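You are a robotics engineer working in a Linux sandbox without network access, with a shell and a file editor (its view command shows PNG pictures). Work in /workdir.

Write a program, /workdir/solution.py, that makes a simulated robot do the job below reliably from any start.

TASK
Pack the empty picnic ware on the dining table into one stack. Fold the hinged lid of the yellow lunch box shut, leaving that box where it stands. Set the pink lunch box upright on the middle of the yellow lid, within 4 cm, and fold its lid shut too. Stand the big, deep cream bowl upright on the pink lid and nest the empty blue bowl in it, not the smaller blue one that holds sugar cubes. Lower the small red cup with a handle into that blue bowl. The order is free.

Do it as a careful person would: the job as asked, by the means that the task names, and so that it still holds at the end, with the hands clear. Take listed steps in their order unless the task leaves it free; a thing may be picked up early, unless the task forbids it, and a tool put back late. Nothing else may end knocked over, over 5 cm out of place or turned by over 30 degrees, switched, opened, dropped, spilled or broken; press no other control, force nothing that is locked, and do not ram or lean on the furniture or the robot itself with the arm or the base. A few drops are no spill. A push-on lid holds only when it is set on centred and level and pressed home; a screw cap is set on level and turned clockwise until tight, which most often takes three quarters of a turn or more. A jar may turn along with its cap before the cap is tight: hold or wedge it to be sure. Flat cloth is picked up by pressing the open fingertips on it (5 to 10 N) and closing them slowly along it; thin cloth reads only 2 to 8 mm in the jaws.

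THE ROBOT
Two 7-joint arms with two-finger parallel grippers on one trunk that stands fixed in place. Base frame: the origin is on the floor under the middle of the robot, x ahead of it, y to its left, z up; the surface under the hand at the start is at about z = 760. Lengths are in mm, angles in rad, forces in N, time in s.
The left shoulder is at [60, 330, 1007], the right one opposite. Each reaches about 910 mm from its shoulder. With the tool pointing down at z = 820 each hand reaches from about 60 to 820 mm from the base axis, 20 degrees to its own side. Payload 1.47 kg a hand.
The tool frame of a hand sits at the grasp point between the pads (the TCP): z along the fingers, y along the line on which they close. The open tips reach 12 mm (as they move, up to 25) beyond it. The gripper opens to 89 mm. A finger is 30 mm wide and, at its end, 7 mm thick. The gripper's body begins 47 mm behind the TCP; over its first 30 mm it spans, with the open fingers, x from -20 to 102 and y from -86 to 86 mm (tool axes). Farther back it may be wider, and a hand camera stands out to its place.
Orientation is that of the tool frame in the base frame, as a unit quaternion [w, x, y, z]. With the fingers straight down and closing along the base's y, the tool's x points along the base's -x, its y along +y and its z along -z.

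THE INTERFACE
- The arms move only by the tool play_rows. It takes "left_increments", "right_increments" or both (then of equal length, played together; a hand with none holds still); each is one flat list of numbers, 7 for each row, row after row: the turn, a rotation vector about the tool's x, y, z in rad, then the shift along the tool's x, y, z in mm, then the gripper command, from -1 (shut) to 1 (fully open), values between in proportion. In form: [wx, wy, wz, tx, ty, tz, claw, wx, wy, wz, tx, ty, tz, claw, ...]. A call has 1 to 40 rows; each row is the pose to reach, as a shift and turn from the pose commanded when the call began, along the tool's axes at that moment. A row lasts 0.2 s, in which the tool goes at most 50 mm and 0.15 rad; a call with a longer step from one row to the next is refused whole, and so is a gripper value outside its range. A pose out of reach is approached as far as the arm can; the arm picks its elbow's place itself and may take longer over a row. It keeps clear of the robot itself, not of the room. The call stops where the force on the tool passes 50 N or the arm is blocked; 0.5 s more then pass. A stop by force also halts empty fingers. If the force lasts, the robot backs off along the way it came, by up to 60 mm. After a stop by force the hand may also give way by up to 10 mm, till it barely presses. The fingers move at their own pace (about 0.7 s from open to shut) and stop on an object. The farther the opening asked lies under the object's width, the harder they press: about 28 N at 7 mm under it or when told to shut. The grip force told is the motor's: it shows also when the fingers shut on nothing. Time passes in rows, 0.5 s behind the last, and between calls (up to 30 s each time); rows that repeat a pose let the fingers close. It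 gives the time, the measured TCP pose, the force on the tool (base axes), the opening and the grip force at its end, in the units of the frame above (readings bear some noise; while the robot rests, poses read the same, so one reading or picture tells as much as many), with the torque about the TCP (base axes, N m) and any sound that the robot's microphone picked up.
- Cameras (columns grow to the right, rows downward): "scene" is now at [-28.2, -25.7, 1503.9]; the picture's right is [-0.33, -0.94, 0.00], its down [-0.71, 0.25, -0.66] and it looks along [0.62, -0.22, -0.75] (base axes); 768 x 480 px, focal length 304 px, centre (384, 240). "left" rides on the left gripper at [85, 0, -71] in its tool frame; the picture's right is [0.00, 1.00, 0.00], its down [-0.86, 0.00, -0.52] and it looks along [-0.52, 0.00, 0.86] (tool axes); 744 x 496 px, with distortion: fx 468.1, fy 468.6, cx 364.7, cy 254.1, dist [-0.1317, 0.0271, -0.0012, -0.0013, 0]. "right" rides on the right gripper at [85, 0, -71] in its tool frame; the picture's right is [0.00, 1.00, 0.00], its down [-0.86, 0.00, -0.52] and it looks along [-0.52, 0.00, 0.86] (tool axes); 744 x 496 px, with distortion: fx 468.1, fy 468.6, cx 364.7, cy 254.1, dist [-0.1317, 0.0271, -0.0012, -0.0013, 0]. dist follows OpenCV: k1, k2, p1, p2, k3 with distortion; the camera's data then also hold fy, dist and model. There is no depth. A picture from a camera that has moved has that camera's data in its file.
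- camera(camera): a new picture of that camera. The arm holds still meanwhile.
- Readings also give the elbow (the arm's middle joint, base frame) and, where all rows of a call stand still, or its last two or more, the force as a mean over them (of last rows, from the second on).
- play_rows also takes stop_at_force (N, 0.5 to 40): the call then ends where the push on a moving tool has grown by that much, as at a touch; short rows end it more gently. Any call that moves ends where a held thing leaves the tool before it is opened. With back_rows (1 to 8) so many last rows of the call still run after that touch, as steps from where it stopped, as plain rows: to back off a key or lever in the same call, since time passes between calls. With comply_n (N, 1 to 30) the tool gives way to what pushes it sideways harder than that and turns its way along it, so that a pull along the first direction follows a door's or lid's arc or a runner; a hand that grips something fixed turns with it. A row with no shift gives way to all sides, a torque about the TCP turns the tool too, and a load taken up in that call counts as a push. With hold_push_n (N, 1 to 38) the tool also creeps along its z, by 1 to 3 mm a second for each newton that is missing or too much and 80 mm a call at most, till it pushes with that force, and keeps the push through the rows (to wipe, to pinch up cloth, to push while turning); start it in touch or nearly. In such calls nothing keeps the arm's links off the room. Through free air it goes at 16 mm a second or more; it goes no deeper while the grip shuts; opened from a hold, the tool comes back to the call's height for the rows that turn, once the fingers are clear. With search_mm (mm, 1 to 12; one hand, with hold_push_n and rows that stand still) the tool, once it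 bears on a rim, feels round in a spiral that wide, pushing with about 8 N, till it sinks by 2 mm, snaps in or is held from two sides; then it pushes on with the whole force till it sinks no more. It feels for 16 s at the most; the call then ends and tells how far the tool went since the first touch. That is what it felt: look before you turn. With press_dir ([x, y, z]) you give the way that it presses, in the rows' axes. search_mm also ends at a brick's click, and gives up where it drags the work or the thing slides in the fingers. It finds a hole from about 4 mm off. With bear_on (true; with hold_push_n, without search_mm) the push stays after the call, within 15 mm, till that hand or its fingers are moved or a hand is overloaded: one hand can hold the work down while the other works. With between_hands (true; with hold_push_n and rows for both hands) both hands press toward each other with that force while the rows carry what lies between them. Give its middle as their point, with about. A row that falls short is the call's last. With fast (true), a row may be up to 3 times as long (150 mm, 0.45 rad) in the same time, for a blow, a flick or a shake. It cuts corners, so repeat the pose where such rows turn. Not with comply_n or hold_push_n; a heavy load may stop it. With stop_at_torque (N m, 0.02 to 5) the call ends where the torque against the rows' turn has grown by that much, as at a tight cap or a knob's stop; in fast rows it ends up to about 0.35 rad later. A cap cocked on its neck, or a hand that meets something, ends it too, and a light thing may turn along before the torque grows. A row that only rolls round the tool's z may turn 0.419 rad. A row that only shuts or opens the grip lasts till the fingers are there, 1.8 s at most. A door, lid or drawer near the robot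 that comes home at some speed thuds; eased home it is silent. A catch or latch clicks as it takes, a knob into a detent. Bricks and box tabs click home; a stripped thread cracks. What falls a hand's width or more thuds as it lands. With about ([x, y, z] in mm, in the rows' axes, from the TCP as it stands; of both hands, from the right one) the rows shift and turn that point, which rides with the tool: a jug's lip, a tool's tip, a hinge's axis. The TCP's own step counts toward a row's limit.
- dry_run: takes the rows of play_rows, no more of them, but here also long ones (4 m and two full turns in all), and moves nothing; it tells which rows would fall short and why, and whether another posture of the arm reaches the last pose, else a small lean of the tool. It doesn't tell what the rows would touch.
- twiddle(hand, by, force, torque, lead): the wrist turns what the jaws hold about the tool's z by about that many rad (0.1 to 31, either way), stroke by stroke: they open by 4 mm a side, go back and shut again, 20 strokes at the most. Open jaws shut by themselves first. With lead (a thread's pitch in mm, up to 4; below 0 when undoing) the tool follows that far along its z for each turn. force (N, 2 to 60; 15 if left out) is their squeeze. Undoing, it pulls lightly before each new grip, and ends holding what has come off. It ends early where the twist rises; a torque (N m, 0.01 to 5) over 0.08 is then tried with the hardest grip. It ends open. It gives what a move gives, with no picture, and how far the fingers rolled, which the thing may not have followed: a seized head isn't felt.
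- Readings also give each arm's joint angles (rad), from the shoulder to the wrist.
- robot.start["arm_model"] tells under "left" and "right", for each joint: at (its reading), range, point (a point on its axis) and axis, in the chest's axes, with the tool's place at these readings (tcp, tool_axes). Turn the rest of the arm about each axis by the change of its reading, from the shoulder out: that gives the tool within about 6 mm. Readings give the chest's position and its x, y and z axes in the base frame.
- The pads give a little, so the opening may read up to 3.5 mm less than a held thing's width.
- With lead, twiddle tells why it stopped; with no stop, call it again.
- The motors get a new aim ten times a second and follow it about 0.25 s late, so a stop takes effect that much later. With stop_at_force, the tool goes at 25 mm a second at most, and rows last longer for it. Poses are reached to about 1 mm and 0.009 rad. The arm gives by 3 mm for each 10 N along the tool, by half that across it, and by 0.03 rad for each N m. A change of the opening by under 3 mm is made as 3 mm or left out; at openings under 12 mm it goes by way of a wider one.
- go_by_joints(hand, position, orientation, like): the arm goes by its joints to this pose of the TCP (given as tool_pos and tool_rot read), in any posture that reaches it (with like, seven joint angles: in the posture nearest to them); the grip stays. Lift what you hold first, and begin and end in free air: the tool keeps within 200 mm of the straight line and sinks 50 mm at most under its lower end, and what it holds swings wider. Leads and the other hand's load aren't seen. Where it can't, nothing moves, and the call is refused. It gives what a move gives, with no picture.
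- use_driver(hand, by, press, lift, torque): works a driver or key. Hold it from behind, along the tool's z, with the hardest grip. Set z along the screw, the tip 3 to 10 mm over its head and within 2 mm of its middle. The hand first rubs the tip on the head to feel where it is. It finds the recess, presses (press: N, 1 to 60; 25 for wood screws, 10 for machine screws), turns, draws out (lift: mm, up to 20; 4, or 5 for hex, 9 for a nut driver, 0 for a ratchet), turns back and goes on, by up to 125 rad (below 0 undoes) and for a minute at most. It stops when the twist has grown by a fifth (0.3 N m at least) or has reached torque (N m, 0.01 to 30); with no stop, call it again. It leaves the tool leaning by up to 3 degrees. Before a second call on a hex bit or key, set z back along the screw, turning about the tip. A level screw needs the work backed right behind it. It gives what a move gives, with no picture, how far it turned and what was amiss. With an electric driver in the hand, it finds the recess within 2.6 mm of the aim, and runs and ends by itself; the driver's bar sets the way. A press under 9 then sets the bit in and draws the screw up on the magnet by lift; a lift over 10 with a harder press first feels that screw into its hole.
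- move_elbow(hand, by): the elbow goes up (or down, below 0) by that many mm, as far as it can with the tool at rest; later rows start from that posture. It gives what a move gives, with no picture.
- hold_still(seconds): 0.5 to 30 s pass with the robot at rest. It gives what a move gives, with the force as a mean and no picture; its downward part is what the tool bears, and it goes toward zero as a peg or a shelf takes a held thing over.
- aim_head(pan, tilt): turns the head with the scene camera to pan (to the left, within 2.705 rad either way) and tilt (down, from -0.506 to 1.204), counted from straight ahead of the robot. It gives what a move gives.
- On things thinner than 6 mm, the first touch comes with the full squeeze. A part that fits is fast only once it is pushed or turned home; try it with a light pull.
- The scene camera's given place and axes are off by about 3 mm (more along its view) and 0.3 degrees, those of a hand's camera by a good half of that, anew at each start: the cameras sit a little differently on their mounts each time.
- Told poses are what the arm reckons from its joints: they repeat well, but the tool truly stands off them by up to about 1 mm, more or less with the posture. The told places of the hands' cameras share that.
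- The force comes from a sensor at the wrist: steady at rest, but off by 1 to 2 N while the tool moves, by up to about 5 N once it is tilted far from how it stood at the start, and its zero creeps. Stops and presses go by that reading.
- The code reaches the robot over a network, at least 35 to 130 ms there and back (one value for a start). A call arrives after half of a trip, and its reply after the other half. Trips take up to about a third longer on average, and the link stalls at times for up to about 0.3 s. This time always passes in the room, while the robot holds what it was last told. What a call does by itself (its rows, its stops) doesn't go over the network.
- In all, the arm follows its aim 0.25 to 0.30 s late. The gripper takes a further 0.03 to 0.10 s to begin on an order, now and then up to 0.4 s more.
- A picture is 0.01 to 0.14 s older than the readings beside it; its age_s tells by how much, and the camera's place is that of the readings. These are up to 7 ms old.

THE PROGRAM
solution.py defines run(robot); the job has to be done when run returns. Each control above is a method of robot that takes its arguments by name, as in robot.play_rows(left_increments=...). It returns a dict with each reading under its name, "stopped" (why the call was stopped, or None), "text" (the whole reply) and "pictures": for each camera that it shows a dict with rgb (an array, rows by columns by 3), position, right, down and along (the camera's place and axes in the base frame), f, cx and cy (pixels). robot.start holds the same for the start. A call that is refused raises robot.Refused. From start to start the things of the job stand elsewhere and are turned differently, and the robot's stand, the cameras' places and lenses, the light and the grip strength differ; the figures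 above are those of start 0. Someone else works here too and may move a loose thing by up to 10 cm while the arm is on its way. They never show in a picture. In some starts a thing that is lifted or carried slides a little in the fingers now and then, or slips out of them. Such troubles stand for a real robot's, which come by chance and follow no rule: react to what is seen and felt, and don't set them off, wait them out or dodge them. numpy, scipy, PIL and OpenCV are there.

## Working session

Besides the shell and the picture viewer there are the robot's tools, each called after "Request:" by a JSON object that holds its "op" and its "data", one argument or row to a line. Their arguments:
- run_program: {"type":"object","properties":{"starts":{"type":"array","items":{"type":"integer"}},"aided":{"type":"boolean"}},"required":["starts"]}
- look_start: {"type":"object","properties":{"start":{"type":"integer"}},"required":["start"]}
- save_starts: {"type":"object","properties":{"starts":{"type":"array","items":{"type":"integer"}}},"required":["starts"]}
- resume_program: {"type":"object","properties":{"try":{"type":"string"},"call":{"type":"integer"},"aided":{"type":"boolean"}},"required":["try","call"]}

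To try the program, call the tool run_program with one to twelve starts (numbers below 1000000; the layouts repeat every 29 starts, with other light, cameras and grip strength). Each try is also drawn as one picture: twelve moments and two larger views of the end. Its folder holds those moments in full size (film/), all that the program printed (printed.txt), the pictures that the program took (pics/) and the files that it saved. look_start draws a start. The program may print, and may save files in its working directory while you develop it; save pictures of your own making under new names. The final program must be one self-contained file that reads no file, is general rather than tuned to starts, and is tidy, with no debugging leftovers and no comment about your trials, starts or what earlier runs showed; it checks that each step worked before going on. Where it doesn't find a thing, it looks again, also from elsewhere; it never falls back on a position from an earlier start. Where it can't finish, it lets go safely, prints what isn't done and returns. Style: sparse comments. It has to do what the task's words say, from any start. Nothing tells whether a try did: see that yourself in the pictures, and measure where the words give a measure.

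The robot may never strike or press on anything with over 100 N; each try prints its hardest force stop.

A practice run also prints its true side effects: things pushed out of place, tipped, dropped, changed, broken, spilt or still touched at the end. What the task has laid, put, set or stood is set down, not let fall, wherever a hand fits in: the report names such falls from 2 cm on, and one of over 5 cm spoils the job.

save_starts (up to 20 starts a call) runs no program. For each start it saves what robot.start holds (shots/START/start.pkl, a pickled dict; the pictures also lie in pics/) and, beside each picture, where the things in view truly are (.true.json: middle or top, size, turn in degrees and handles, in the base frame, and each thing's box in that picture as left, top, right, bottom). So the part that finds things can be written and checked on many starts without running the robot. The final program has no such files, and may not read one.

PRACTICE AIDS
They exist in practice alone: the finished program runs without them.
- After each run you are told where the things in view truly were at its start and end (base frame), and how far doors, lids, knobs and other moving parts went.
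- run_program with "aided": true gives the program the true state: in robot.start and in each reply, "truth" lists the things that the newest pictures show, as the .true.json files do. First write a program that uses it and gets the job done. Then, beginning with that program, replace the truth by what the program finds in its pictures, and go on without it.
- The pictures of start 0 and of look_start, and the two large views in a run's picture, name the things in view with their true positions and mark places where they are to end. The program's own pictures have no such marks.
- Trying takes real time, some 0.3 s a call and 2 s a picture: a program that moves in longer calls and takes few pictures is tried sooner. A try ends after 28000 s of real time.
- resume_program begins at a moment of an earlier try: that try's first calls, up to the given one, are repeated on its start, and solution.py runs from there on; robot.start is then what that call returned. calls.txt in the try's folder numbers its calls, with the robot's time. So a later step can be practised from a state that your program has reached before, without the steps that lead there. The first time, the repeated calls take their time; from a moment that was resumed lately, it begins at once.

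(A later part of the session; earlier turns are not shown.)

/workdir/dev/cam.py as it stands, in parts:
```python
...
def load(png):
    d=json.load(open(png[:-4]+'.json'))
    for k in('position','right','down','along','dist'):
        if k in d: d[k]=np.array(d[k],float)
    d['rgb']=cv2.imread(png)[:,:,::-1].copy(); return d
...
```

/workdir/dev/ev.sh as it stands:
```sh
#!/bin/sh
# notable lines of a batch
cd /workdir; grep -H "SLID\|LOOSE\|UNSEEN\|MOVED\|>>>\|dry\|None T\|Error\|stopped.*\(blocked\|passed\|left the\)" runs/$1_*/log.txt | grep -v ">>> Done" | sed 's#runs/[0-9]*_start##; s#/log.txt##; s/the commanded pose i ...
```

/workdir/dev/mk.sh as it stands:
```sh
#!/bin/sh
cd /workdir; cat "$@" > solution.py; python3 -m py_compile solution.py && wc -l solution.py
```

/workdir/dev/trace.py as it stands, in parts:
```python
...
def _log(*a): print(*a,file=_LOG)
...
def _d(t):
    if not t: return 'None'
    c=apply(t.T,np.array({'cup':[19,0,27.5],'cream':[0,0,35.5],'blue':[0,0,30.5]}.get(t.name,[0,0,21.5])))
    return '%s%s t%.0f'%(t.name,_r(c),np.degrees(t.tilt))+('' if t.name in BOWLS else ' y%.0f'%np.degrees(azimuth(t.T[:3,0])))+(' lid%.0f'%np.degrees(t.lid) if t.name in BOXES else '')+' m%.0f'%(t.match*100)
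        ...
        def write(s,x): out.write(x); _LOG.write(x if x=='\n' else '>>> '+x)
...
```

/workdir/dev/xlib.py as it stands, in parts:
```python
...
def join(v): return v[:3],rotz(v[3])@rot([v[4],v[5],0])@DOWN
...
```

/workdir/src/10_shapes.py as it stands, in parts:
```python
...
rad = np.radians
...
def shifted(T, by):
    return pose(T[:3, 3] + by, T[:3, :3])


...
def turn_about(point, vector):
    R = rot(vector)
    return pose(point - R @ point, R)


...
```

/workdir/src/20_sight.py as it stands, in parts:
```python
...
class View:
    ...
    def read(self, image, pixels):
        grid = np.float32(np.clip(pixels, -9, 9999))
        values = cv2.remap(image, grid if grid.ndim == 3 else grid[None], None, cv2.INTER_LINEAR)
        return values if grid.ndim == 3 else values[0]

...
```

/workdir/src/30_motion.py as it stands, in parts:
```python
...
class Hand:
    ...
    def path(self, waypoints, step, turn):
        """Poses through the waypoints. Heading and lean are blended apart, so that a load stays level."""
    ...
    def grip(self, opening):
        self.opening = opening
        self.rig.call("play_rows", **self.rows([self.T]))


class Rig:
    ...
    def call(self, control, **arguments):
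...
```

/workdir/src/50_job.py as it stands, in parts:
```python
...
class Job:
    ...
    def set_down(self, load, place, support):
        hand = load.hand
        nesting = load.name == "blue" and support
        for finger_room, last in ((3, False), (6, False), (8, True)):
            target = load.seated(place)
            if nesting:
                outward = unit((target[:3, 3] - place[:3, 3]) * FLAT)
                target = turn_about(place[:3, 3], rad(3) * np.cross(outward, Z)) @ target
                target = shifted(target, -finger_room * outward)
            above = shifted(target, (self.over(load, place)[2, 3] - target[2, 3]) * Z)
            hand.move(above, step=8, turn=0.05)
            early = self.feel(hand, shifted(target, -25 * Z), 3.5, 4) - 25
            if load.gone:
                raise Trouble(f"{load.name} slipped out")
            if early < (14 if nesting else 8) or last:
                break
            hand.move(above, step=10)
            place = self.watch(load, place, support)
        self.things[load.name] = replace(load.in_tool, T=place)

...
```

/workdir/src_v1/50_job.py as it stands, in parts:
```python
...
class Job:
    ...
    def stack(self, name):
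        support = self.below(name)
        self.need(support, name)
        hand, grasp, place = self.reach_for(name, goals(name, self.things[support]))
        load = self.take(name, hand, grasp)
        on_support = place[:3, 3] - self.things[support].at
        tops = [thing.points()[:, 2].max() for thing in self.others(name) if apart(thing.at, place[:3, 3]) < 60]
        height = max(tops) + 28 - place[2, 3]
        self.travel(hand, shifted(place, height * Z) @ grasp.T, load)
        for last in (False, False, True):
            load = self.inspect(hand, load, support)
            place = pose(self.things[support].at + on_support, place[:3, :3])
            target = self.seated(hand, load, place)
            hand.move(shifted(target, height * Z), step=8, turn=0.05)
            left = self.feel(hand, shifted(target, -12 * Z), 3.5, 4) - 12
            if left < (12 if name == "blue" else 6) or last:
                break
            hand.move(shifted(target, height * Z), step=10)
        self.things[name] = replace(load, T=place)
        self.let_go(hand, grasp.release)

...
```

Request:
{"op": "run_program", "data": {
  "starts": [9,10,11,12,13,14,15,16],
  "aided": true
}}

```text
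start 9: the program ran to its end; ended at 240 s after 140 calls; force stops 0; side effects: none; picture: runs/013_start9/film.png
truly, at the start (base frame, mm): lunch box lid middle [328.0, -200.0, 870.0], turned to 105.0 degrees (shut 0.0, open 105.0); lunch box middle [390.0, 28.0, 781.0], turned -176.0 degrees; second lunch box lid middle [397.0, -77.0, 874.0], turned to 99.3 degrees (shut 0.0, open 105.0); mixing bowl middle [631.0, -248.0, 795.0], turned -8.0 degrees; soup bowl middle [634.0, -8.0, 791.0], turned -116.0 degrees; coffee cup middle [719.0, 172.0, 788.0], turned 16.0 degrees; lunch box middle [440.0, -200.0, 781.0], turned 90.0 degrees
truly, at the end (base frame, mm): lunch box lid middle [443.0, -200.0, 827.0], turned to -0.0 degrees (shut 0.0, open 105.0); lunch box middle [439.0, -197.0, 856.0], turned 91.0 degrees; second lunch box lid middle [442.0, -197.0, 901.0], turned to -0.0 degrees (shut 0.0, open 105.0); mixing bowl middle [434.0, -197.0, 944.0], turned -8.0 degrees; soup bowl middle [430.0, -198.0, 944.0], turned -137.0 degrees; coffee cup middle [436.0, -203.0, 947.0], turned -40.0 degrees; nutcracker lever middle [630.0, 529.0, 939.0], turned to 0.0 degrees (shut 0.0, open 60.0)
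truly, parts that move: lunch box lid turns from 0 (shut) to 105 (open) degrees: 105 at the start, -0 to 105 on the way, -0 at the end; second lunch box lid turns from 0 (shut) to 105 (open) degrees: 99.3 at the start, -0 to 105 on the way, -0 at the end; nutcracker lever turns from 0 (shut) to 60 (open) degrees: 0 at the start, 0 to 0 on the way, 0 at the end; coffee mill crank turns from 0 (shut) to 360 (open) degrees: 0 at the start, 0 to 0 on the way, 0 at the end; music box lid turns from 0 (shut) to 100 (open) degrees: -0 at the start, -0 to -0 on the way, -0 at the end; music box crank turns from 0 (shut) to 360 (open) degrees: 0 at the start, 0 to 0 on the way, 0 at the end; soda stand head slides from 0 (shut) to 150 (open) mm: 0 at the start, 0 to 0 on the way, 0 at the end
Done.

start 10: the program ran to its end; ended at 221 s after 138 calls; force stops 0; side effects: none; picture: runs/013_start10/film.png
truly, at the start (base frame, mm): lunch box lid middle [378.0, -100.0, 870.0], turned to 105.0 degrees (shut 0.0, open 105.0); lunch box middle [398.0, 160.0, 781.0], turned 79.0 degrees; second lunch box lid middle [288.0, 181.0, 870.0], turned to 105.0 degrees (shut 0.0, open 105.0); mixing bowl middle [682.0, -214.0, 795.0], turned -173.0 degrees; soup bowl middle [697.0, 125.0, 791.0], turned 59.0 degrees; coffee cup middle [797.0, 410.0, 788.0], turned 163.0 degrees; music box lid middle [668.0, -430.0, 840.0], turned to -0.0 degrees (shut 0.0, open 100.0); music box crank middle [680.0, -457.0, 800.0], turned to 0.0 degrees (shut 0.0, open 360.0); music box middle [670.0, -430.0, 797.0], turned -90.0 degrees; lunch box middle [490.0, -100.0, 781.0], turned 90.0 degrees; tea glass middle [850.0, -420.0, 803.0], turned 90.0 degrees; coffee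 mill crank middle [890.0, -183.0, 861.0], turned to 0.0 degrees (shut 0.0, open 360.0); coffee bean jar middle [870.0, -270.0, 810.0], turned -90.0 degrees
truly, at the end (base frame, mm): lunch box lid middle [492.0, -100.0, 827.0], turned to -0.0 degrees (shut 0.0, open 105.0); lunch box middle [490.0, -98.0, 856.0], turned 91.0 degrees; second lunch box lid middle [493.0, -98.0, 901.0], turned to -0.0 degrees (shut 0.0, open 105.0); mixing bowl middle [488.0, -96.0, 944.0], turned -171.0 degrees; soup bowl middle [486.0, -94.0, 944.0], turned 24.0 degrees; coffee cup middle [479.0, -90.0, 947.0], turned 143.0 degrees
truly, parts that move: lunch box lid turns from 0 (shut) to 105 (open) degrees: 105 at the start, -0 to 105 on the way, -0 at the end; second lunch box lid turns from 0 (shut) to 105 (open) degrees: 105 at the start, -0 to 105 on the way, -0 at the end; music box lid turns from 0 (shut) to 100 (open) degrees: -0 at the start, -0 to -0 on the way, -0 at the end; music box crank turns from 0 (shut) to 360 (open) degrees: 0 at the start, 0 to 0 on the way, 0 at the end; coffee mill crank turns from 0 (shut) to 360 (open) degrees: 0 at the start, 0 to 0 on the way, 0 at the end; metronome weight slides from 0 (shut) to 90 (open) mm: 45 at the start, 45 to 45 on the way, 45 at the end; soda stand head slides from 0 (shut) to 150 (open) mm: 0 at the start, 0 to 0 on the way, 0 at the end; nutcracker lever turns from 0 (shut) to 60 (open) degrees: 0 at the start, 0 to 0 on the way, 0 at the end
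Done.

start 11: the program ran to its end; ended at 331 s after 192 calls; force stops 0; side effects: none; picture: runs/013_start11/film.png
truly, at the start (base frame, mm): lunch box lid middle [278.0, -100.0, 870.0], turned to 105.0 degrees (shut 0.0, open 105.0); lunch box middle [324.0, 167.0, 781.0], turned 114.0 degrees; second lunch box lid middle [222.0, 122.0, 870.0], turned to 105.0 degrees (shut 0.0, open 105.0); mixing bowl middle [599.0, -224.0, 795.0], turned 13.0 degrees; soup bowl middle [642.0, 115.0, 791.0], turned 34.0 degrees; coffee cup middle [680.0, 308.0, 788.0], turned -55.0 degrees; lunch box middle [390.0, -100.0, 781.0], turned 90.0 degrees
truly, at the end (base frame, mm): lunch box lid middle [394.0, -99.0, 827.0], turned to -0.0 degrees (shut 0.0, open 105.0); lunch box middle [392.0, -93.0, 856.0], turned 90.0 degrees; second lunch box lid middle [395.0, -93.0, 901.0], turned to -0.0 degrees (shut 0.0, open 105.0); mixing bowl middle [388.0, -91.0, 944.0], turned 32.0 degrees; soup bowl middle [386.0, -87.0, 944.0], turned 5.0 degrees; coffee cup middle [394.0, -82.0, 947.0], turned 38.0 degrees; nutcracker lever middle [580.0, 629.0, 939.0], turned to 0.0 degrees (shut 0.0, open 60.0); music box lid middle [568.0, -430.0, 840.0], turned to -0.0 degrees (shut 0.0, open 100.0)
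truly, parts that move: lunch box lid turns from 0 (shut) to 105 (open) degrees: 105 at the start, -0 to 105 on the way, -0 at the end; second lunch box lid turns from 0 (shut) to 105 (open) degrees: 105 at the start, -0 to 105 on the way, -0 at the end; nutcracker lever turns from 0 (shut) to 60 (open) degrees: 0 at the start, 0 to 0 on the way, 0 at the end; music box lid turns from 0 (shut) to 100 (open) degrees: -0 at the start, -0 to -0 on the way, -0 at the end; coffee mill crank turns from 0 (shut) to 360 (open) degrees: 0 at the start, 0 to 0 on the way, 0 at the end; music box crank turns from 0 (shut) to 360 (open) degrees: 0 at the start, 0 to 0 on the way, 0 at the end; metronome weight slides from 0 (shut) to 90 (open) mm: 45 at the start, 45 to 45 on the way, 45 at the end; soda stand head slides from 0 (shut) to 150 (open) mm: 0 at the start, 0 to 0 on the way, 0 at the end
lower the cup into the blue bowl: cup slipped out
Done.

start 12: the program ran to its end; ended at 250 s after 142 calls; force stops 0; side effects: none; picture: runs/013_start12/film.png
truly, at the start (base frame, mm): lunch box lid middle [278.0, -200.0, 870.0], turned to 105.0 degrees (shut 0.0, open 105.0); lunch box middle [345.0, 127.0, 781.0], turned 154.0 degrees; second lunch box lid middle [296.0, 26.0, 870.0], turned to 105.0 degrees (shut 0.0, open 105.0); mixing bowl middle [578.0, -210.0, 795.0], turned 83.0 degrees; soup bowl middle [636.0, 19.0, 791.0], turned -48.0 degrees; coffee cup middle [676.0, 200.0, 788.0], turned 121.0 degrees; lunch box middle [390.0, -200.0, 781.0], turned 90.0 degrees
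truly, at the end (base frame, mm): lunch box lid middle [393.0, -200.0, 827.0], turned to -0.0 degrees (shut 0.0, open 105.0); lunch box middle [389.0, -197.0, 856.0], turned 90.0 degrees; second lunch box lid middle [392.0, -197.0, 901.0], turned to -0.0 degrees (shut 0.0, open 105.0); mixing bowl middle [388.0, -192.0, 944.0], turned 122.0 degrees; soup bowl middle [385.0, -193.0, 944.0], turned -62.0 degrees; coffee cup middle [382.0, -187.0, 947.0], turned 121.0 degrees; nutcracker lever middle [580.0, 529.0, 939.0], turned to 0.0 degrees (shut 0.0, open 60.0); music box lid middle [568.0, -530.0, 840.0], turned to -0.0 degrees (shut 0.0, open 100.0)
truly, parts that move: lunch box lid turns from 0 (shut) to 105 (open) degrees: 105 at the start, -0 to 105 on the way, -0 at the end; second lunch box lid turns from 0 (shut) to 105 (open) degrees: 105 at the start, -0 to 105 on the way, -0 at the end; nutcracker lever turns from 0 (shut) to 60 (open) degrees: 0 at the start, 0 to 0 on the way, 0 at the end; music box lid turns from 0 (shut) to 100 (open) degrees: -0 at the start, -0 to -0 on the way, -0 at the end; coffee mill crank turns from 0 (shut) to 360 (open) degrees: 0 at the start, 0 to 0 on the way, 0 at the end; music box crank turns from 0 (shut) to 360 (open) degrees: 0 at the start, 0 to 0 on the way, 0 at the end; soda stand head slides from 0 (shut) to 150 (open) mm: 0 at the start, 0 to 0 on the way, 0 at the end; soda siphon stand gas button slides from 0 (shut) to 6 (open) mm: -0 at the start, -0 to -0 on the way, -0 at the end
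Done.

start 13: the program ran to its end; ended at 251 s after 145 calls; force stops 0; side effects: none; picture: runs/013_start13/film.png
truly, at the start (base frame, mm): lunch box lid middle [328.0, -150.0, 870.0], turned to 105.0 degrees (shut 0.0, open 105.0); lunch box middle [447.0, 245.0, 781.0], turned -108.0 degrees; second lunch box lid middle [554.0, 211.0, 870.0], turned to 105.0 degrees (shut 0.0, open 105.0); mixing bowl middle [643.0, -124.0, 795.0], turned 0.0 degrees; soup bowl middle [675.0, 102.0, 791.0], turned -179.0 degrees; coffee cup middle [652.0, 307.0, 788.0], turned -26.0 degrees; lunch box middle [440.0, -150.0, 781.0], turned 90.0 degrees
truly, at the end (base frame, mm): lunch box lid middle [443.0, -149.0, 827.0], turned to -0.0 degrees (shut 0.0, open 105.0); lunch box middle [437.0, -148.0, 856.0], turned 91.0 degrees; second lunch box lid middle [439.0, -148.0, 901.0], turned to -0.0 degrees (shut 0.0, open 105.0); mixing bowl middle [428.0, -152.0, 944.0], turned 61.0 degrees; soup bowl middle [425.0, -149.0, 944.0], turned 163.0 degrees; coffee cup middle [432.0, -148.0, 947.0], turned 1.0 degrees; nutcracker lever middle [630.0, 578.0, 939.0], turned to 0.0 degrees (shut 0.0, open 60.0)
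truly, parts that move: lunch box lid turns from 0 (shut) to 105 (open) degrees: 105 at the start, -0 to 105 on the way, -0 at the end; second lunch box lid turns from 0 (shut) to 105 (open) degrees: 105 at the start, -0 to 105 on the way, -0 at the end; nutcracker lever turns from 0 (shut) to 60 (open) degrees: 0 at the start, 0 to 0 on the way, 0 at the end; music box lid turns from 0 (shut) to 100 (open) degrees: -0 at the start, -0 to -0 on the way, -0 at the end; coffee mill crank turns from 0 (shut) to 360 (open) degrees: 0 at the start, 0 to 0 on the way, 0 at the end; soda stand head slides from 0 (shut) to 150 (open) mm: 0 at the start, 0 to 0 on the way, 0 at the end
Done.

start 14: the program ran to its end; ended at 260 s after 140 calls; force stops 0; side effects: none; picture: runs/013_start14/film.png
truly, at the start (base frame, mm): lunch box lid middle [378.0, -150.0, 870.0], turned to 105.0 degrees (shut 0.0, open 105.0); lunch box middle [445.0, 264.0, 781.0], turned -154.0 degrees; second lunch box lid middle [494.0, 164.0, 870.0], turned to 105.0 degrees (shut 0.0, open 105.0); mixing bowl middle [670.0, -182.0, 795.0], turned 92.0 degrees; soup bowl middle [681.0, 6.0, 791.0], turned 82.0 degrees; coffee cup middle [769.0, 196.0, 788.0], turned 167.0 degrees; lunch box middle [490.0, -150.0, 781.0], turned 90.0 degrees
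truly, at the end (base frame, mm): lunch box lid middle [493.0, -150.0, 827.0], turned to -0.0 degrees (shut 0.0, open 105.0); lunch box middle [486.0, -149.0, 856.0], turned 88.0 degrees; second lunch box lid middle [489.0, -149.0, 901.0], turned to -0.0 degrees (shut 0.0, open 105.0); mixing bowl middle [482.0, -152.0, 944.0], turned 95.0 degrees; soup bowl middle [479.0, -152.0, 944.0], turned 98.0 degrees; coffee cup middle [473.0, -148.0, 947.0], turned 142.0 degrees
truly, parts that move: lunch box lid turns from 0 (shut) to 105 (open) degrees: 105 at the start, -0 to 105 on the way, -0 at the end; second lunch box lid turns from 0 (shut) to 105 (open) degrees: 105 at the start, -0 to 105 on the way, -0 at the end; music box lid turns from 0 (shut) to 100 (open) degrees: -0 at the start, -0 to -0 on the way, -0 at the end; coffee mill crank turns from 0 (shut) to 360 (open) degrees: 0 at the start, 0 to 0 on the way, 0 at the end; music box crank turns from 0 (shut) to 360 (open) degrees: 0 at the start, 0 to 0 on the way, 0 at the end; soda stand head slides from 0 (shut) to 150 (open) mm: 0 at the start, 0 to 0 on the way, 0 at the end; nutcracker lever turns from 0 (shut) to 60 (open) degrees: 0 at the start, 0 to 0 on the way, 0 at the end
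Done.

start 15: the program ran to its end; ended at 254 s after 146 calls; force stops 0; side effects: none; picture: runs/013_start15/film.png
truly, at the start (base frame, mm): lunch box lid middle [278.0, -150.0, 870.0], turned to 105.0 degrees (shut 0.0, open 105.0); lunch box middle [323.0, 320.0, 781.0], turned -59.0 degrees; second lunch box lid middle [418.0, 378.0, 870.0], turned to 105.0 degrees (shut 0.0, open 105.0); mixing bowl middle [577.0, -252.0, 795.0], turned 179.0 degrees; soup bowl middle [590.0, 11.0, 791.0], turned 102.0 degrees; coffee cup middle [605.0, 234.0, 788.0], turned -136.0 degrees; lunch box middle [390.0, -150.0, 781.0], turned 90.0 degrees
truly, at the end (base frame, mm): lunch box lid middle [393.0, -150.0, 827.0], turned to -0.0 degrees (shut 0.0, open 105.0); lunch box middle [391.0, -147.0, 856.0], turned 90.0 degrees; second lunch box lid middle [394.0, -147.0, 901.0], turned to -0.0 degrees (shut 0.0, open 105.0); mixing bowl middle [387.0, -149.0, 944.0], turned -141.0 degrees; soup bowl middle [385.0, -146.0, 944.0], turned 95.0 degrees; coffee cup middle [378.0, -145.0, 947.0], turned 163.0 degrees; nutcracker lever middle [580.0, 578.0, 939.0], turned to 0.0 degrees (shut 0.0, open 60.0); music box lid middle [568.0, -480.0, 840.0], turned to -0.0 degrees (shut 0.0, open 100.0)
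truly, parts that move: lunch box lid turns from 0 (shut) to 105 (open) degrees: 105 at the start, -0 to 105 on the way, -0 at the end; second lunch box lid turns from 0 (shut) to 105 (open) degrees: 105 at the start, -0 to 105 on the way, -0 at the end; nutcracker lever turns from 0 (shut) to 60 (open) degrees: 0 at the start, 0 to 0 on the way, 0 at the end; music box lid turns from 0 (shut) to 100 (open) degrees: -0 at the start, -0 to -0 on the way, -0 at the end; coffee mill crank turns from 0 (shut) to 360 (open) degrees: 0 at the start, 0 to 0 on the way, 0 at the end; music box crank turns from 0 (shut) to 360 (open) degrees: 0 at the start, 0 to 0 on the way, 0 at the end; soda stand head slides from 0 (shut) to 150 (open) mm: 0 at the start, 0 to 0 on the way, 0 at the end; soda siphon stand gas button slides from 0 (shut) to 6 (open) mm: -0 at the start, -0 to -0 on the way, -0 at the end
Done.

start 16: the program ran to its end; ended at 270 s after 156 calls; force stops 0; side effects: none; picture: runs/013_start16/film.png
truly, at the start (base frame, mm): lunch box lid middle [278.0, -150.0, 870.0], turned to 105.0 degrees (shut 0.0, open 105.0); lunch box middle [362.0, 136.0, 781.0], turned -160.0 degrees; second lunch box lid middle [400.0, 31.0, 870.0], turned to 105.0 degrees (shut 0.0, open 105.0); mixing bowl middle [587.0, -258.0, 795.0], turned -113.0 degrees; soup bowl middle [582.0, 38.0, 791.0], turned -176.0 degrees; coffee cup middle [675.0, 254.0, 788.0], turned -151.0 degrees; lunch box middle [390.0, -150.0, 781.0], turned 90.0 degrees
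truly, at the end (base frame, mm): lunch box lid middle [392.0, -150.0, 827.0], turned to -0.0 degrees (shut 0.0, open 105.0); lunch box middle [387.0, -145.0, 856.0], turned 90.0 degrees; second lunch box lid middle [390.0, -145.0, 901.0], turned to -0.0 degrees (shut 0.0, open 105.0); mixing bowl middle [397.0, -157.0, 944.0], turned -72.0 degrees; soup bowl middle [394.0, -153.0, 944.0], turned 157.0 degrees; coffee cup middle [386.0, -148.0, 947.0], turned 161.0 degrees; nutcracker lever middle [580.0, 579.0, 939.0], turned to 0.0 degrees (shut 0.0, open 60.0); music box lid middle [568.0, -480.0, 840.0], turned to -0.0 degrees (shut 0.0, open 100.0)
truly, parts that move: lunch box lid turns from 0 (shut) to 105 (open) degrees: 105 at the start, -0 to 105 on the way, -0 at the end; second lunch box lid turns from 0 (shut) to 105 (open) degrees: 105 at the start, -0 to 105 on the way, -0 at the end; nutcracker lever turns from 0 (shut) to 60 (open) degrees: 0 at the start, 0 to 0 on the way, 0 at the end; music box lid turns from 0 (shut) to 100 (open) degrees: -0 at the start, -0 to -0 on the way, -0 at the end; coffee mill crank turns from 0 (shut) to 360 (open) degrees: 0 at the start, 0 to 0 on the way, 0 at the end; music box crank turns from 0 (shut) to 360 (open) degrees: 0 at the start, 0 to 0 on the way, 0 at the end; soda stand head slides from 0 (shut) to 150 (open) mm: 0 at the start, 0 to 0 on the way, 0 at the end; soda siphon stand gas button slides from 0 (shut) to 6 (open) mm: -0 at the start, -0 to -0 on the way, -0 at the end
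Done.
```

```bash
cd /workdir; dev/ev.sh 013; grep -n "PLAN cup" -A200 runs/013_start11/log.txt | grep -v "see .*\(yellow\|pink\|cream\|blue\)" | cut -c1-200 | sed -n 1,60p
```

```text
11:   #35 t76 r n9 [366 9 911] F[-0.1, -0.1, -2.1] g2.7   +7.0s rel[0 -0 9] t2 SLID
11:   #38 t78 r n2 [367 11 919] F[0.0, 0.1, -2.4] g2.7   +8.4s rel[-1 -0 9] t2 SLID
11: see #101 cream None T[393 -91 944] t0
11:   #121 t215 l n18 [597 288 936] F[-0.2, 0.2, -0.1] g0.0  stopped in row 7 (left hand): the held thing left the tool;  +4.4s rel[-105 -98 108] t17 SLID
11:>>> lower the cup into the blue bowl: cup slipped out
14:   #94 t191 r n15 [473 -33 1082] F[-0.3, 0.8, -1.9] g5.9   +6.7s rel[-2 -1 8] t2 SLID
14:   #97 t194 r n9 [411 -160 1088] F[0.0, 0.8, -2.2] g5.9   +10.3s rel[-1 -2 8] t0 SLID
15:   #39 t87 l n9 [367 -44 916] F[0.3, -0.2, -2.4] g2.7   +11.7s rel[0 1 8] t1 SLID
15: see #102 cream None T[389 -150 944] t0
15: see #105 cream None T[389 -150 944] t0
16: see #105 cream None T[392 -147 944] t0
16: see #110 cream None T[396 -150 944] t0
16: see #115 cream None T[400 -153 944] t0
110:PLAN cup left at [669 328 807] z [ 0.15 -0.21 -0.97] x [ 0.57 -0.78  0.26] cost 4.2 to [381 -72 964] z [ 0.13 -0.22 -0.97] cost 4.0
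111-   #111 t204 l n32 [651 351 912] F[-0.1, 0.2, 0.0] g79.6  
112- near #112 cup[681 305 787] t0 y-55 m97 T[680 308 788] t0 y-55 
113-   #113 t206 l n5 [662 331 851] F[-0.2, 0.6, 0.2] g79.9  
114- near #114 cup[680 305 787] t0 y-56 m94 T[680 308 788] t0 y-55 
115-   #115 t207 l n1 [662 331 848] F[-0.2, -0.1, 0.0] g79.9  
116-   #116 t209 l n9 [668 322 806] F[-0.1, 0.1, 0.0] g79.6 stop=4.0 
117-   #117 t211 l n1 [668 322 806] F[-0.1, 0.0, 0.1] g56.1  
118-   #118 t213 l n5 [668 322 838] F[-0.2, 0.0, -1.0] g56.1   +1.6s rel[-0 0 0] t3
119- held #120 cup[680 304 820] t2 y-54 m60 T[680 307 820] t3 y-55 
120-   #121 t215 l n18 [597 288 936] F[-0.2, 0.2, -0.1] g0.0  stopped in row 7 (left hand): the held thing left the tool; the commanded pose is now the measured one +4.4s rel[-105 -98 108] t17 SLID
121-   #122 t217 l n1 [597 288 936] F[0.0, 0.0, -0.1] g70.0  
122-   #123 t219 l n8 [591 298 979] F[0.0, 0.2, -0.1] g70.0  
123-   #124 t220 l n3 [584 307 1019] F[0.1, -0.2, 0.1] g70.0  
124->>> lower the cup into the blue bowl: cup slipped out
125-   #125 t227 l n28 [311 499 1190] F[0.1, 0.0, 0.1] g70.0  
126- see #128 cup[687 399 778] t81 y115 m77 T[687 394 779] t84 y110
128:PLAN cup left at [699 383 799] z [ 0.37  0.33 -0.87] x [0.79 0.38 0.48] cost 17.6 to [365 141 799] z [-0.3  -0.4  -0.87] cost 3.2
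129-   #129 t236 l n23 [658 347 895] F[0.0, -0.5, 0.5] g73.1  
130- near #130 cup[690 394 778] t81 y117 m94 T[687 394 779] t84 y110 
131-   #131 t238 l n5 [685 363 838] F[0.0, -0.1, 0.1] g73.1  
132- near #132 cup[688 394 778] t81 y114 m88 T[687 394 779] t84 y110 
133-   #133 t239 l n1 [684 365 837] F[0.0, -0.3, 0.0] g73.1  
134-   #134 t242 l n9 [700 378 799] F[-0.2, -0.3, -0.1] g73.1 stop=4.0 
135-   #135 t243 l n1 [700 378 799] F[-0.2, -0.2, 0.2] g57.5  
136-   #136 t245 l n5 [699 378 831] F[-0.2, -0.3, -0.9] g57.1   +1.7s rel[0 0 3] t82
137- held #138 cup[689 395 803] t87 y116 m75 T[688 395 808] t82 y107 
138-   #139 t250 l n18 [535 268 909] F[-0.3, 0.2, -0.6] g56.4   +6.6s rel[0 0 7] t77
139- held #141 cup[548 281 885] t78 y44 m79 T[548 284 883] t77 y36 
140-   #142 t254 l n16 [409 174 903] F[-0.1, 0.3, -0.7] g56.4   +10.7s rel[1 0 7] t80
141- held #144 cup[428 166 878] t79 y-30 m74 T[430 167 878] t80 y-36 
142-   #145 t257 l n9 [366 143 842] F[-0.1, 0.3, -0.4] g56.4   +13.9s rel[0 -0 8] t81
143- held #147 cup[380 128 821] t81 y-54 m66 T[383 127 817] t81 y-59 
144-   #148 t259 l n1 [365 143 839] F[-0.1, 0.4, -0.7] g56.4   +15.6s rel[0 -1 7] t81
145-   #149 t262 l n17 [366 142 804] F[-0.1, 0.2, -0.7] g56.4 stop=3.5 stopped in row 11 (left hand): TOUCH +18.4s rel[0 0 7] t83
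146-   #150 t263 l n1 [366 143 804] F[-0.2, 0.4, 0.0] g69.7  
147-   #151 t265 l n8 [375 164 843] F[-0.1, 0.3, 0.1] g69.7  
148-   #152 t266 l n3 [383 182 878] F[-0.2, 0.3, 0.3] g69.7  
149-   #153 t275 l n40 [314 482 1183] F[0.0, 0.0, 0.2] g69.7  
150-   #154 t276 l n3 [310 500 1189] F[-0.1, 0.0, 0.3] g69.7  
151- see #157 cup[383 131 778] t81 y-51 m61 T[382 127 779] t84 y-55
153:PLAN cup right at [349 129 802] z [ 0.61  0.35 -0.71] x [0.41 0.63 0.66] cost 27.0 to [365 -83 974] z [ 0.59 -0.17 -0.79] cost 15.7
154-   #158 t290 r n32 [282 90 880] F[1.1, 0.5, -0.9] g72.8  
155- near #159 cup[384 126 778] t81 y-52 m76 T[382 127 779] t84 y-55 
156-   #160 t291 r n5 [322 110 834] F[0.6, 0.3, -1.1] g72.4  
157- near #161 cup[384 125 778] t81 y-51 m76 T[382 127 779] t84 y-55 
158-   #162 t292 r n1 [324 109 833] F[0.6, 0.8, -1.3] g72.4  
159-   #163 t295 r n9 [350 124 803] F[0.6, 0.4, -1.3] g72.4 stop=4.0 
160-   #164 t296 r n1 [350 122 802] F[0.7, 0.2, -1.6] g57.1  
161-   #165 t298 r n5 [350 123 834] F[0.5, 0.7, -2.5] g56.8   +1.6s rel[-0 -0 0] t83
162- held #167 cup[384 125 815] t83 y-49 m84 T[384 127 811] t83 y-55 
163-   #168 t303 r n18 [354 71 1073] F[0.4, 0.7, -1.5] g56.8   +6.1s rel[-1 0 -0] t62
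164- held #170 cup[380 81 1043] t63 y-28 m78 T[378 81 1041] t62 y-37 
165-   #171 t307 r n15 [364 -38 1073] F[-0.2, 0.2, -2.0] g56.8   +10.1s rel[-0 -1 0] t19
166- held #173 cup[387 -31 1039] t21 y14 m78 T[386 -34 1038] t19 y10 
167-   #174 t309 r n9 [368 -90 1073] F[0.3, 0.4, -2.3] g56.8   +12.8s rel[-0 -1 0] t2
168- held #176 cup[396 -78 1044] t0 y40 m76 T[396 -82 1044] t2 y38 
169-   #177 t310 r n1 [366 -89 1074] F[0.1, 0.4, -2.5] g56.8   +13.9s rel[-1 -1 0] t1
170-   #178 t316 r n32 [366 -90 976] F[0.3, 0.0, -1.5] g56.8 stop=3.5 stopped in row 27 (right hand): TOUCH +19.9s rel[-0 -1 -0] t1
171-   #179 t318 r n1 [366 -90 976] F[0.2, 0.1, -1.5] g69.7  
```

```bash
cd /workdir && cat > dev/t6.py <<'E'
# set-downs: true height of the load at the touch over its final height
import sys,pickle,glob,re,numpy as np
TN={'pink':'lunch box','cream':'mixing bowl','blue':'soup bowl','cup':'coffee cup'}
for d in sorted(glob.glob(f'runs/{sys.argv[1]}_*')):
    rec={r[0]:r[3] for r in pickle.load(open(d+'/rec.pkl','rb'))}; name=None; out=[]
    for l in open(d+'/log.txt'):
        m=re.match(r' held #\d+ (\w+)',l)
        if m: name=m[1]
        m=re.match(r'   #(\d+) .*stop=3.5',l)
        if m:
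            n=int(m[1]); f=lambda k,nm=None:max([t for t in rec[k].get('truth') or [] if t['name']==TN[nm or name]],key=lambda t:t['centre'][2],default={'centre':[0,0,0],'tilt':-1})
            a,b=f(n),f(n+2); s='%s %d t%d'%(name[:2],a['centre'][2]-{'pink':856,'cream':944,'blue':944,'cup':947}[name],a['tilt'])
            if name=='blue': c=f(n,'cream'); s+=' off%s'%(np.array(a['centre'])-c['centre'])[:2].astype(int).tolist()+(' ct%d'%c['tilt'])
            out.append(s+('' if 'TOUCH' in l else ' NOTOUCH'))
    print(d[9:],' | '.join(out))
E
python3 dev/t6.py 013; sed -n '/held #105 /,/see .*cup/p' runs/013_start16/log.txt | cut -c1-170
```

```text
start10 pi 1 t1 | cr 0 t0 | bl 11 t2 off[4, -3] ct0 | cu 0 t2
start11 pi 0 t0 | cr 0 t0 | bl 13 t3 off[7, 1] ct0 | cu -167 t83 | cu 1 t1
start12 pi 1 t1 | cr 1 t1 | bl 12 t3 off[4, -2] ct0 | cu 0 t1
start13 pi 0 t0 | cr 1 t0 | bl 10 t3 off[5, -1] ct0 | cu -1 t2
start14 pi 3 t3 | cr 1 t0 | bl 12 t2 off[5, 2] ct0 | cu 0 t2
start15 pi 1 t1 | cr 1 t0 | bl 12 t3 off[4, -4] ct0 | cu 0 t2
start16 pi 1 t1 | cr 2 t1 | bl 12 t3 off[3, -4] ct0 | bl 12 t4 off[4, -4] ct0 | bl 10 t3 off[4, -4] ct0 | cu 0 t1
start9 pi 0 t0 | cr 1 t0 | bl 10 t3 off[4, -2] ct0 | cu -1 t3
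 held #105 blue[391 -142 1051] t4 m89 T[398 -150 1044] t4 
 see #105 cream None T[392 -147 944] t0
   #106 t189 l n3 [342 -113 1076] F[0.4, 0.6, -2.5] g5.9   +11.1s rel[0 -0 2] t3
   #107 t194 l n33 [342 -113 991] F[0.7, 0.6, -2.7] g5.9 stop=3.5 stopped in row 24 (left hand): TOUCH +16.5s rel[0 -0 1] t3
   #108 t197 l n9 [343 -113 1074] F[0.3, 0.6, -2.4] g5.9   +19.0s rel[0 0 1] t3
 held #110 blue[396 -146 1047] t2 m87 T[402 -155 1039] t3 
 see #110 cream None T[396 -150 944] t0
   #111 t198 l n1 [345 -115 1074] F[0.5, 0.8, -2.5] g5.9   +20.4s rel[0 -0 1] t4
   #112 t204 l n32 [346 -115 992] F[0.4, 0.0, -2.7] g5.9 stop=3.5 stopped in row 23 (left hand): TOUCH +25.7s rel[0 1 1] t4
   #113 t206 l n9 [346 -115 1075] F[0.5, 0.9, -2.5] g5.9   +28.2s rel[-0 -0 1] t4
 held #115 blue[399 -147 1047] t3 m85 T[404 -157 1038] t4 
 see #115 cream None T[400 -153 944] t0
   #116 t208 l n1 [347 -117 1074] F[0.5, 0.7, -2.4] g5.9   +29.7s rel[0 -1 1] t4
   #117 t213 l n32 [348 -118 992] F[0.1, 0.2, -2.3] g5.5 stop=3.5 stopped in row 23 (left hand): TOUCH +34.9s rel[1 -0 3] t3
   #118 t214 l n1 [349 -118 993] F[2.4, 0.3, 2.3] g12.5  
   #119 t216 l n8 [338 -109 1035] F[0.4, 0.8, -0.5] g12.9  
   #120 t217 l n2 [328 -100 1073] F[-0.1, 1.0, 0.0] g12.9  
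   #121 t222 l n21 [311 500 1192] F[-0.1, 0.5, -0.4] g12.9  
 see #124 cup[671 258 787] t0 y-152 m84 T[675 254 788] t0 y-152
```

```bash
cd /workdir && python3 - <<'E'
def sub(f,a,b):
    s=open(f).read(); assert s.count(a)==1,(f,a,s.count(a)); open(f,'w').write(s.replace(a,b))
f='src/50_job.py'
sub(f,"for finger_room, last in ((3, False), (6, False), (8, True)):","for last in (False, False, True):")
sub(f,'''            if nesting:
''','''            if nesting:  # leaves room for the finger between the two walls
''')
sub(f,'''                target = turn_about(place[:3, 3], rad(3) * np.cross(outward, Z)) @ target
                target = shifted(target, -finger_room * outward)
''','''                target = turn_about(place[:3, 3], rad(3) * np.cross(outward, Z)) @ shifted(target, -2 * outward)
''')
sub(f,"early < (14 if nesting else 8)","early < (22 if nesting else 10)")
E
cat > dev/sab.py <<'E'

# ================= development: drops things on purpose
SAB=dict(names=('pink','cream','blue','cup'),seed=1,p=1.0)
_mv=Hand.move
def _smove(self,*w,step=30,turn=0.12,**o):
    L=_TR.get('load')
    if 'rng' not in SAB:
        SAB['rng']=r=np.random.default_rng(SAB['seed']+int(abs(self.rig.robot.start['pictures']['scene']['position'][0])*10)+int(self.rig.robot.start['left_tool_pos'][0]*10))
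        SAB['at']={n:r.uniform(0.05,1.0) for n in SAB['names'] if r.random()<SAB['p']}
    if L and L.hand is self and L.name in SAB['at'] and len(w)>1:
        if not hasattr(L,'total'): L.total=SAB['len']; L.done=0
        k=int(SAB['at'][L.name]*L.total)-L.done; L.done+=len(w)
        if k<len(w):
            del SAB['at'][L.name]
            _mv(self,*w[:max(k,1)],step=step,turn=turn); _log('SABOTAGE',_d(L.in_room))
            self.grip(66 if L.name=='cup' else 13); self.rig.call('hold_still',seconds=1.0); self.grip(0); return 'dropped'
    return _mv(self,*w,step=step,turn=turn,**o)
Hand.move=_smove
_br=best_route
def best_route(hand,target,things,load=None):
    r=_br(hand,target,things,load); SAB['len']=len(hand.path([hand.T,*r],22,0.09)); return r
E
sed -i 's/SLID\\|LOOSE/SABOT\\|SLID\\|LOOSE/' dev/ev.sh; dev/mk.sh src/*.py dev/trace.py dev/sab.py
```

```text
1347 solution.py
```

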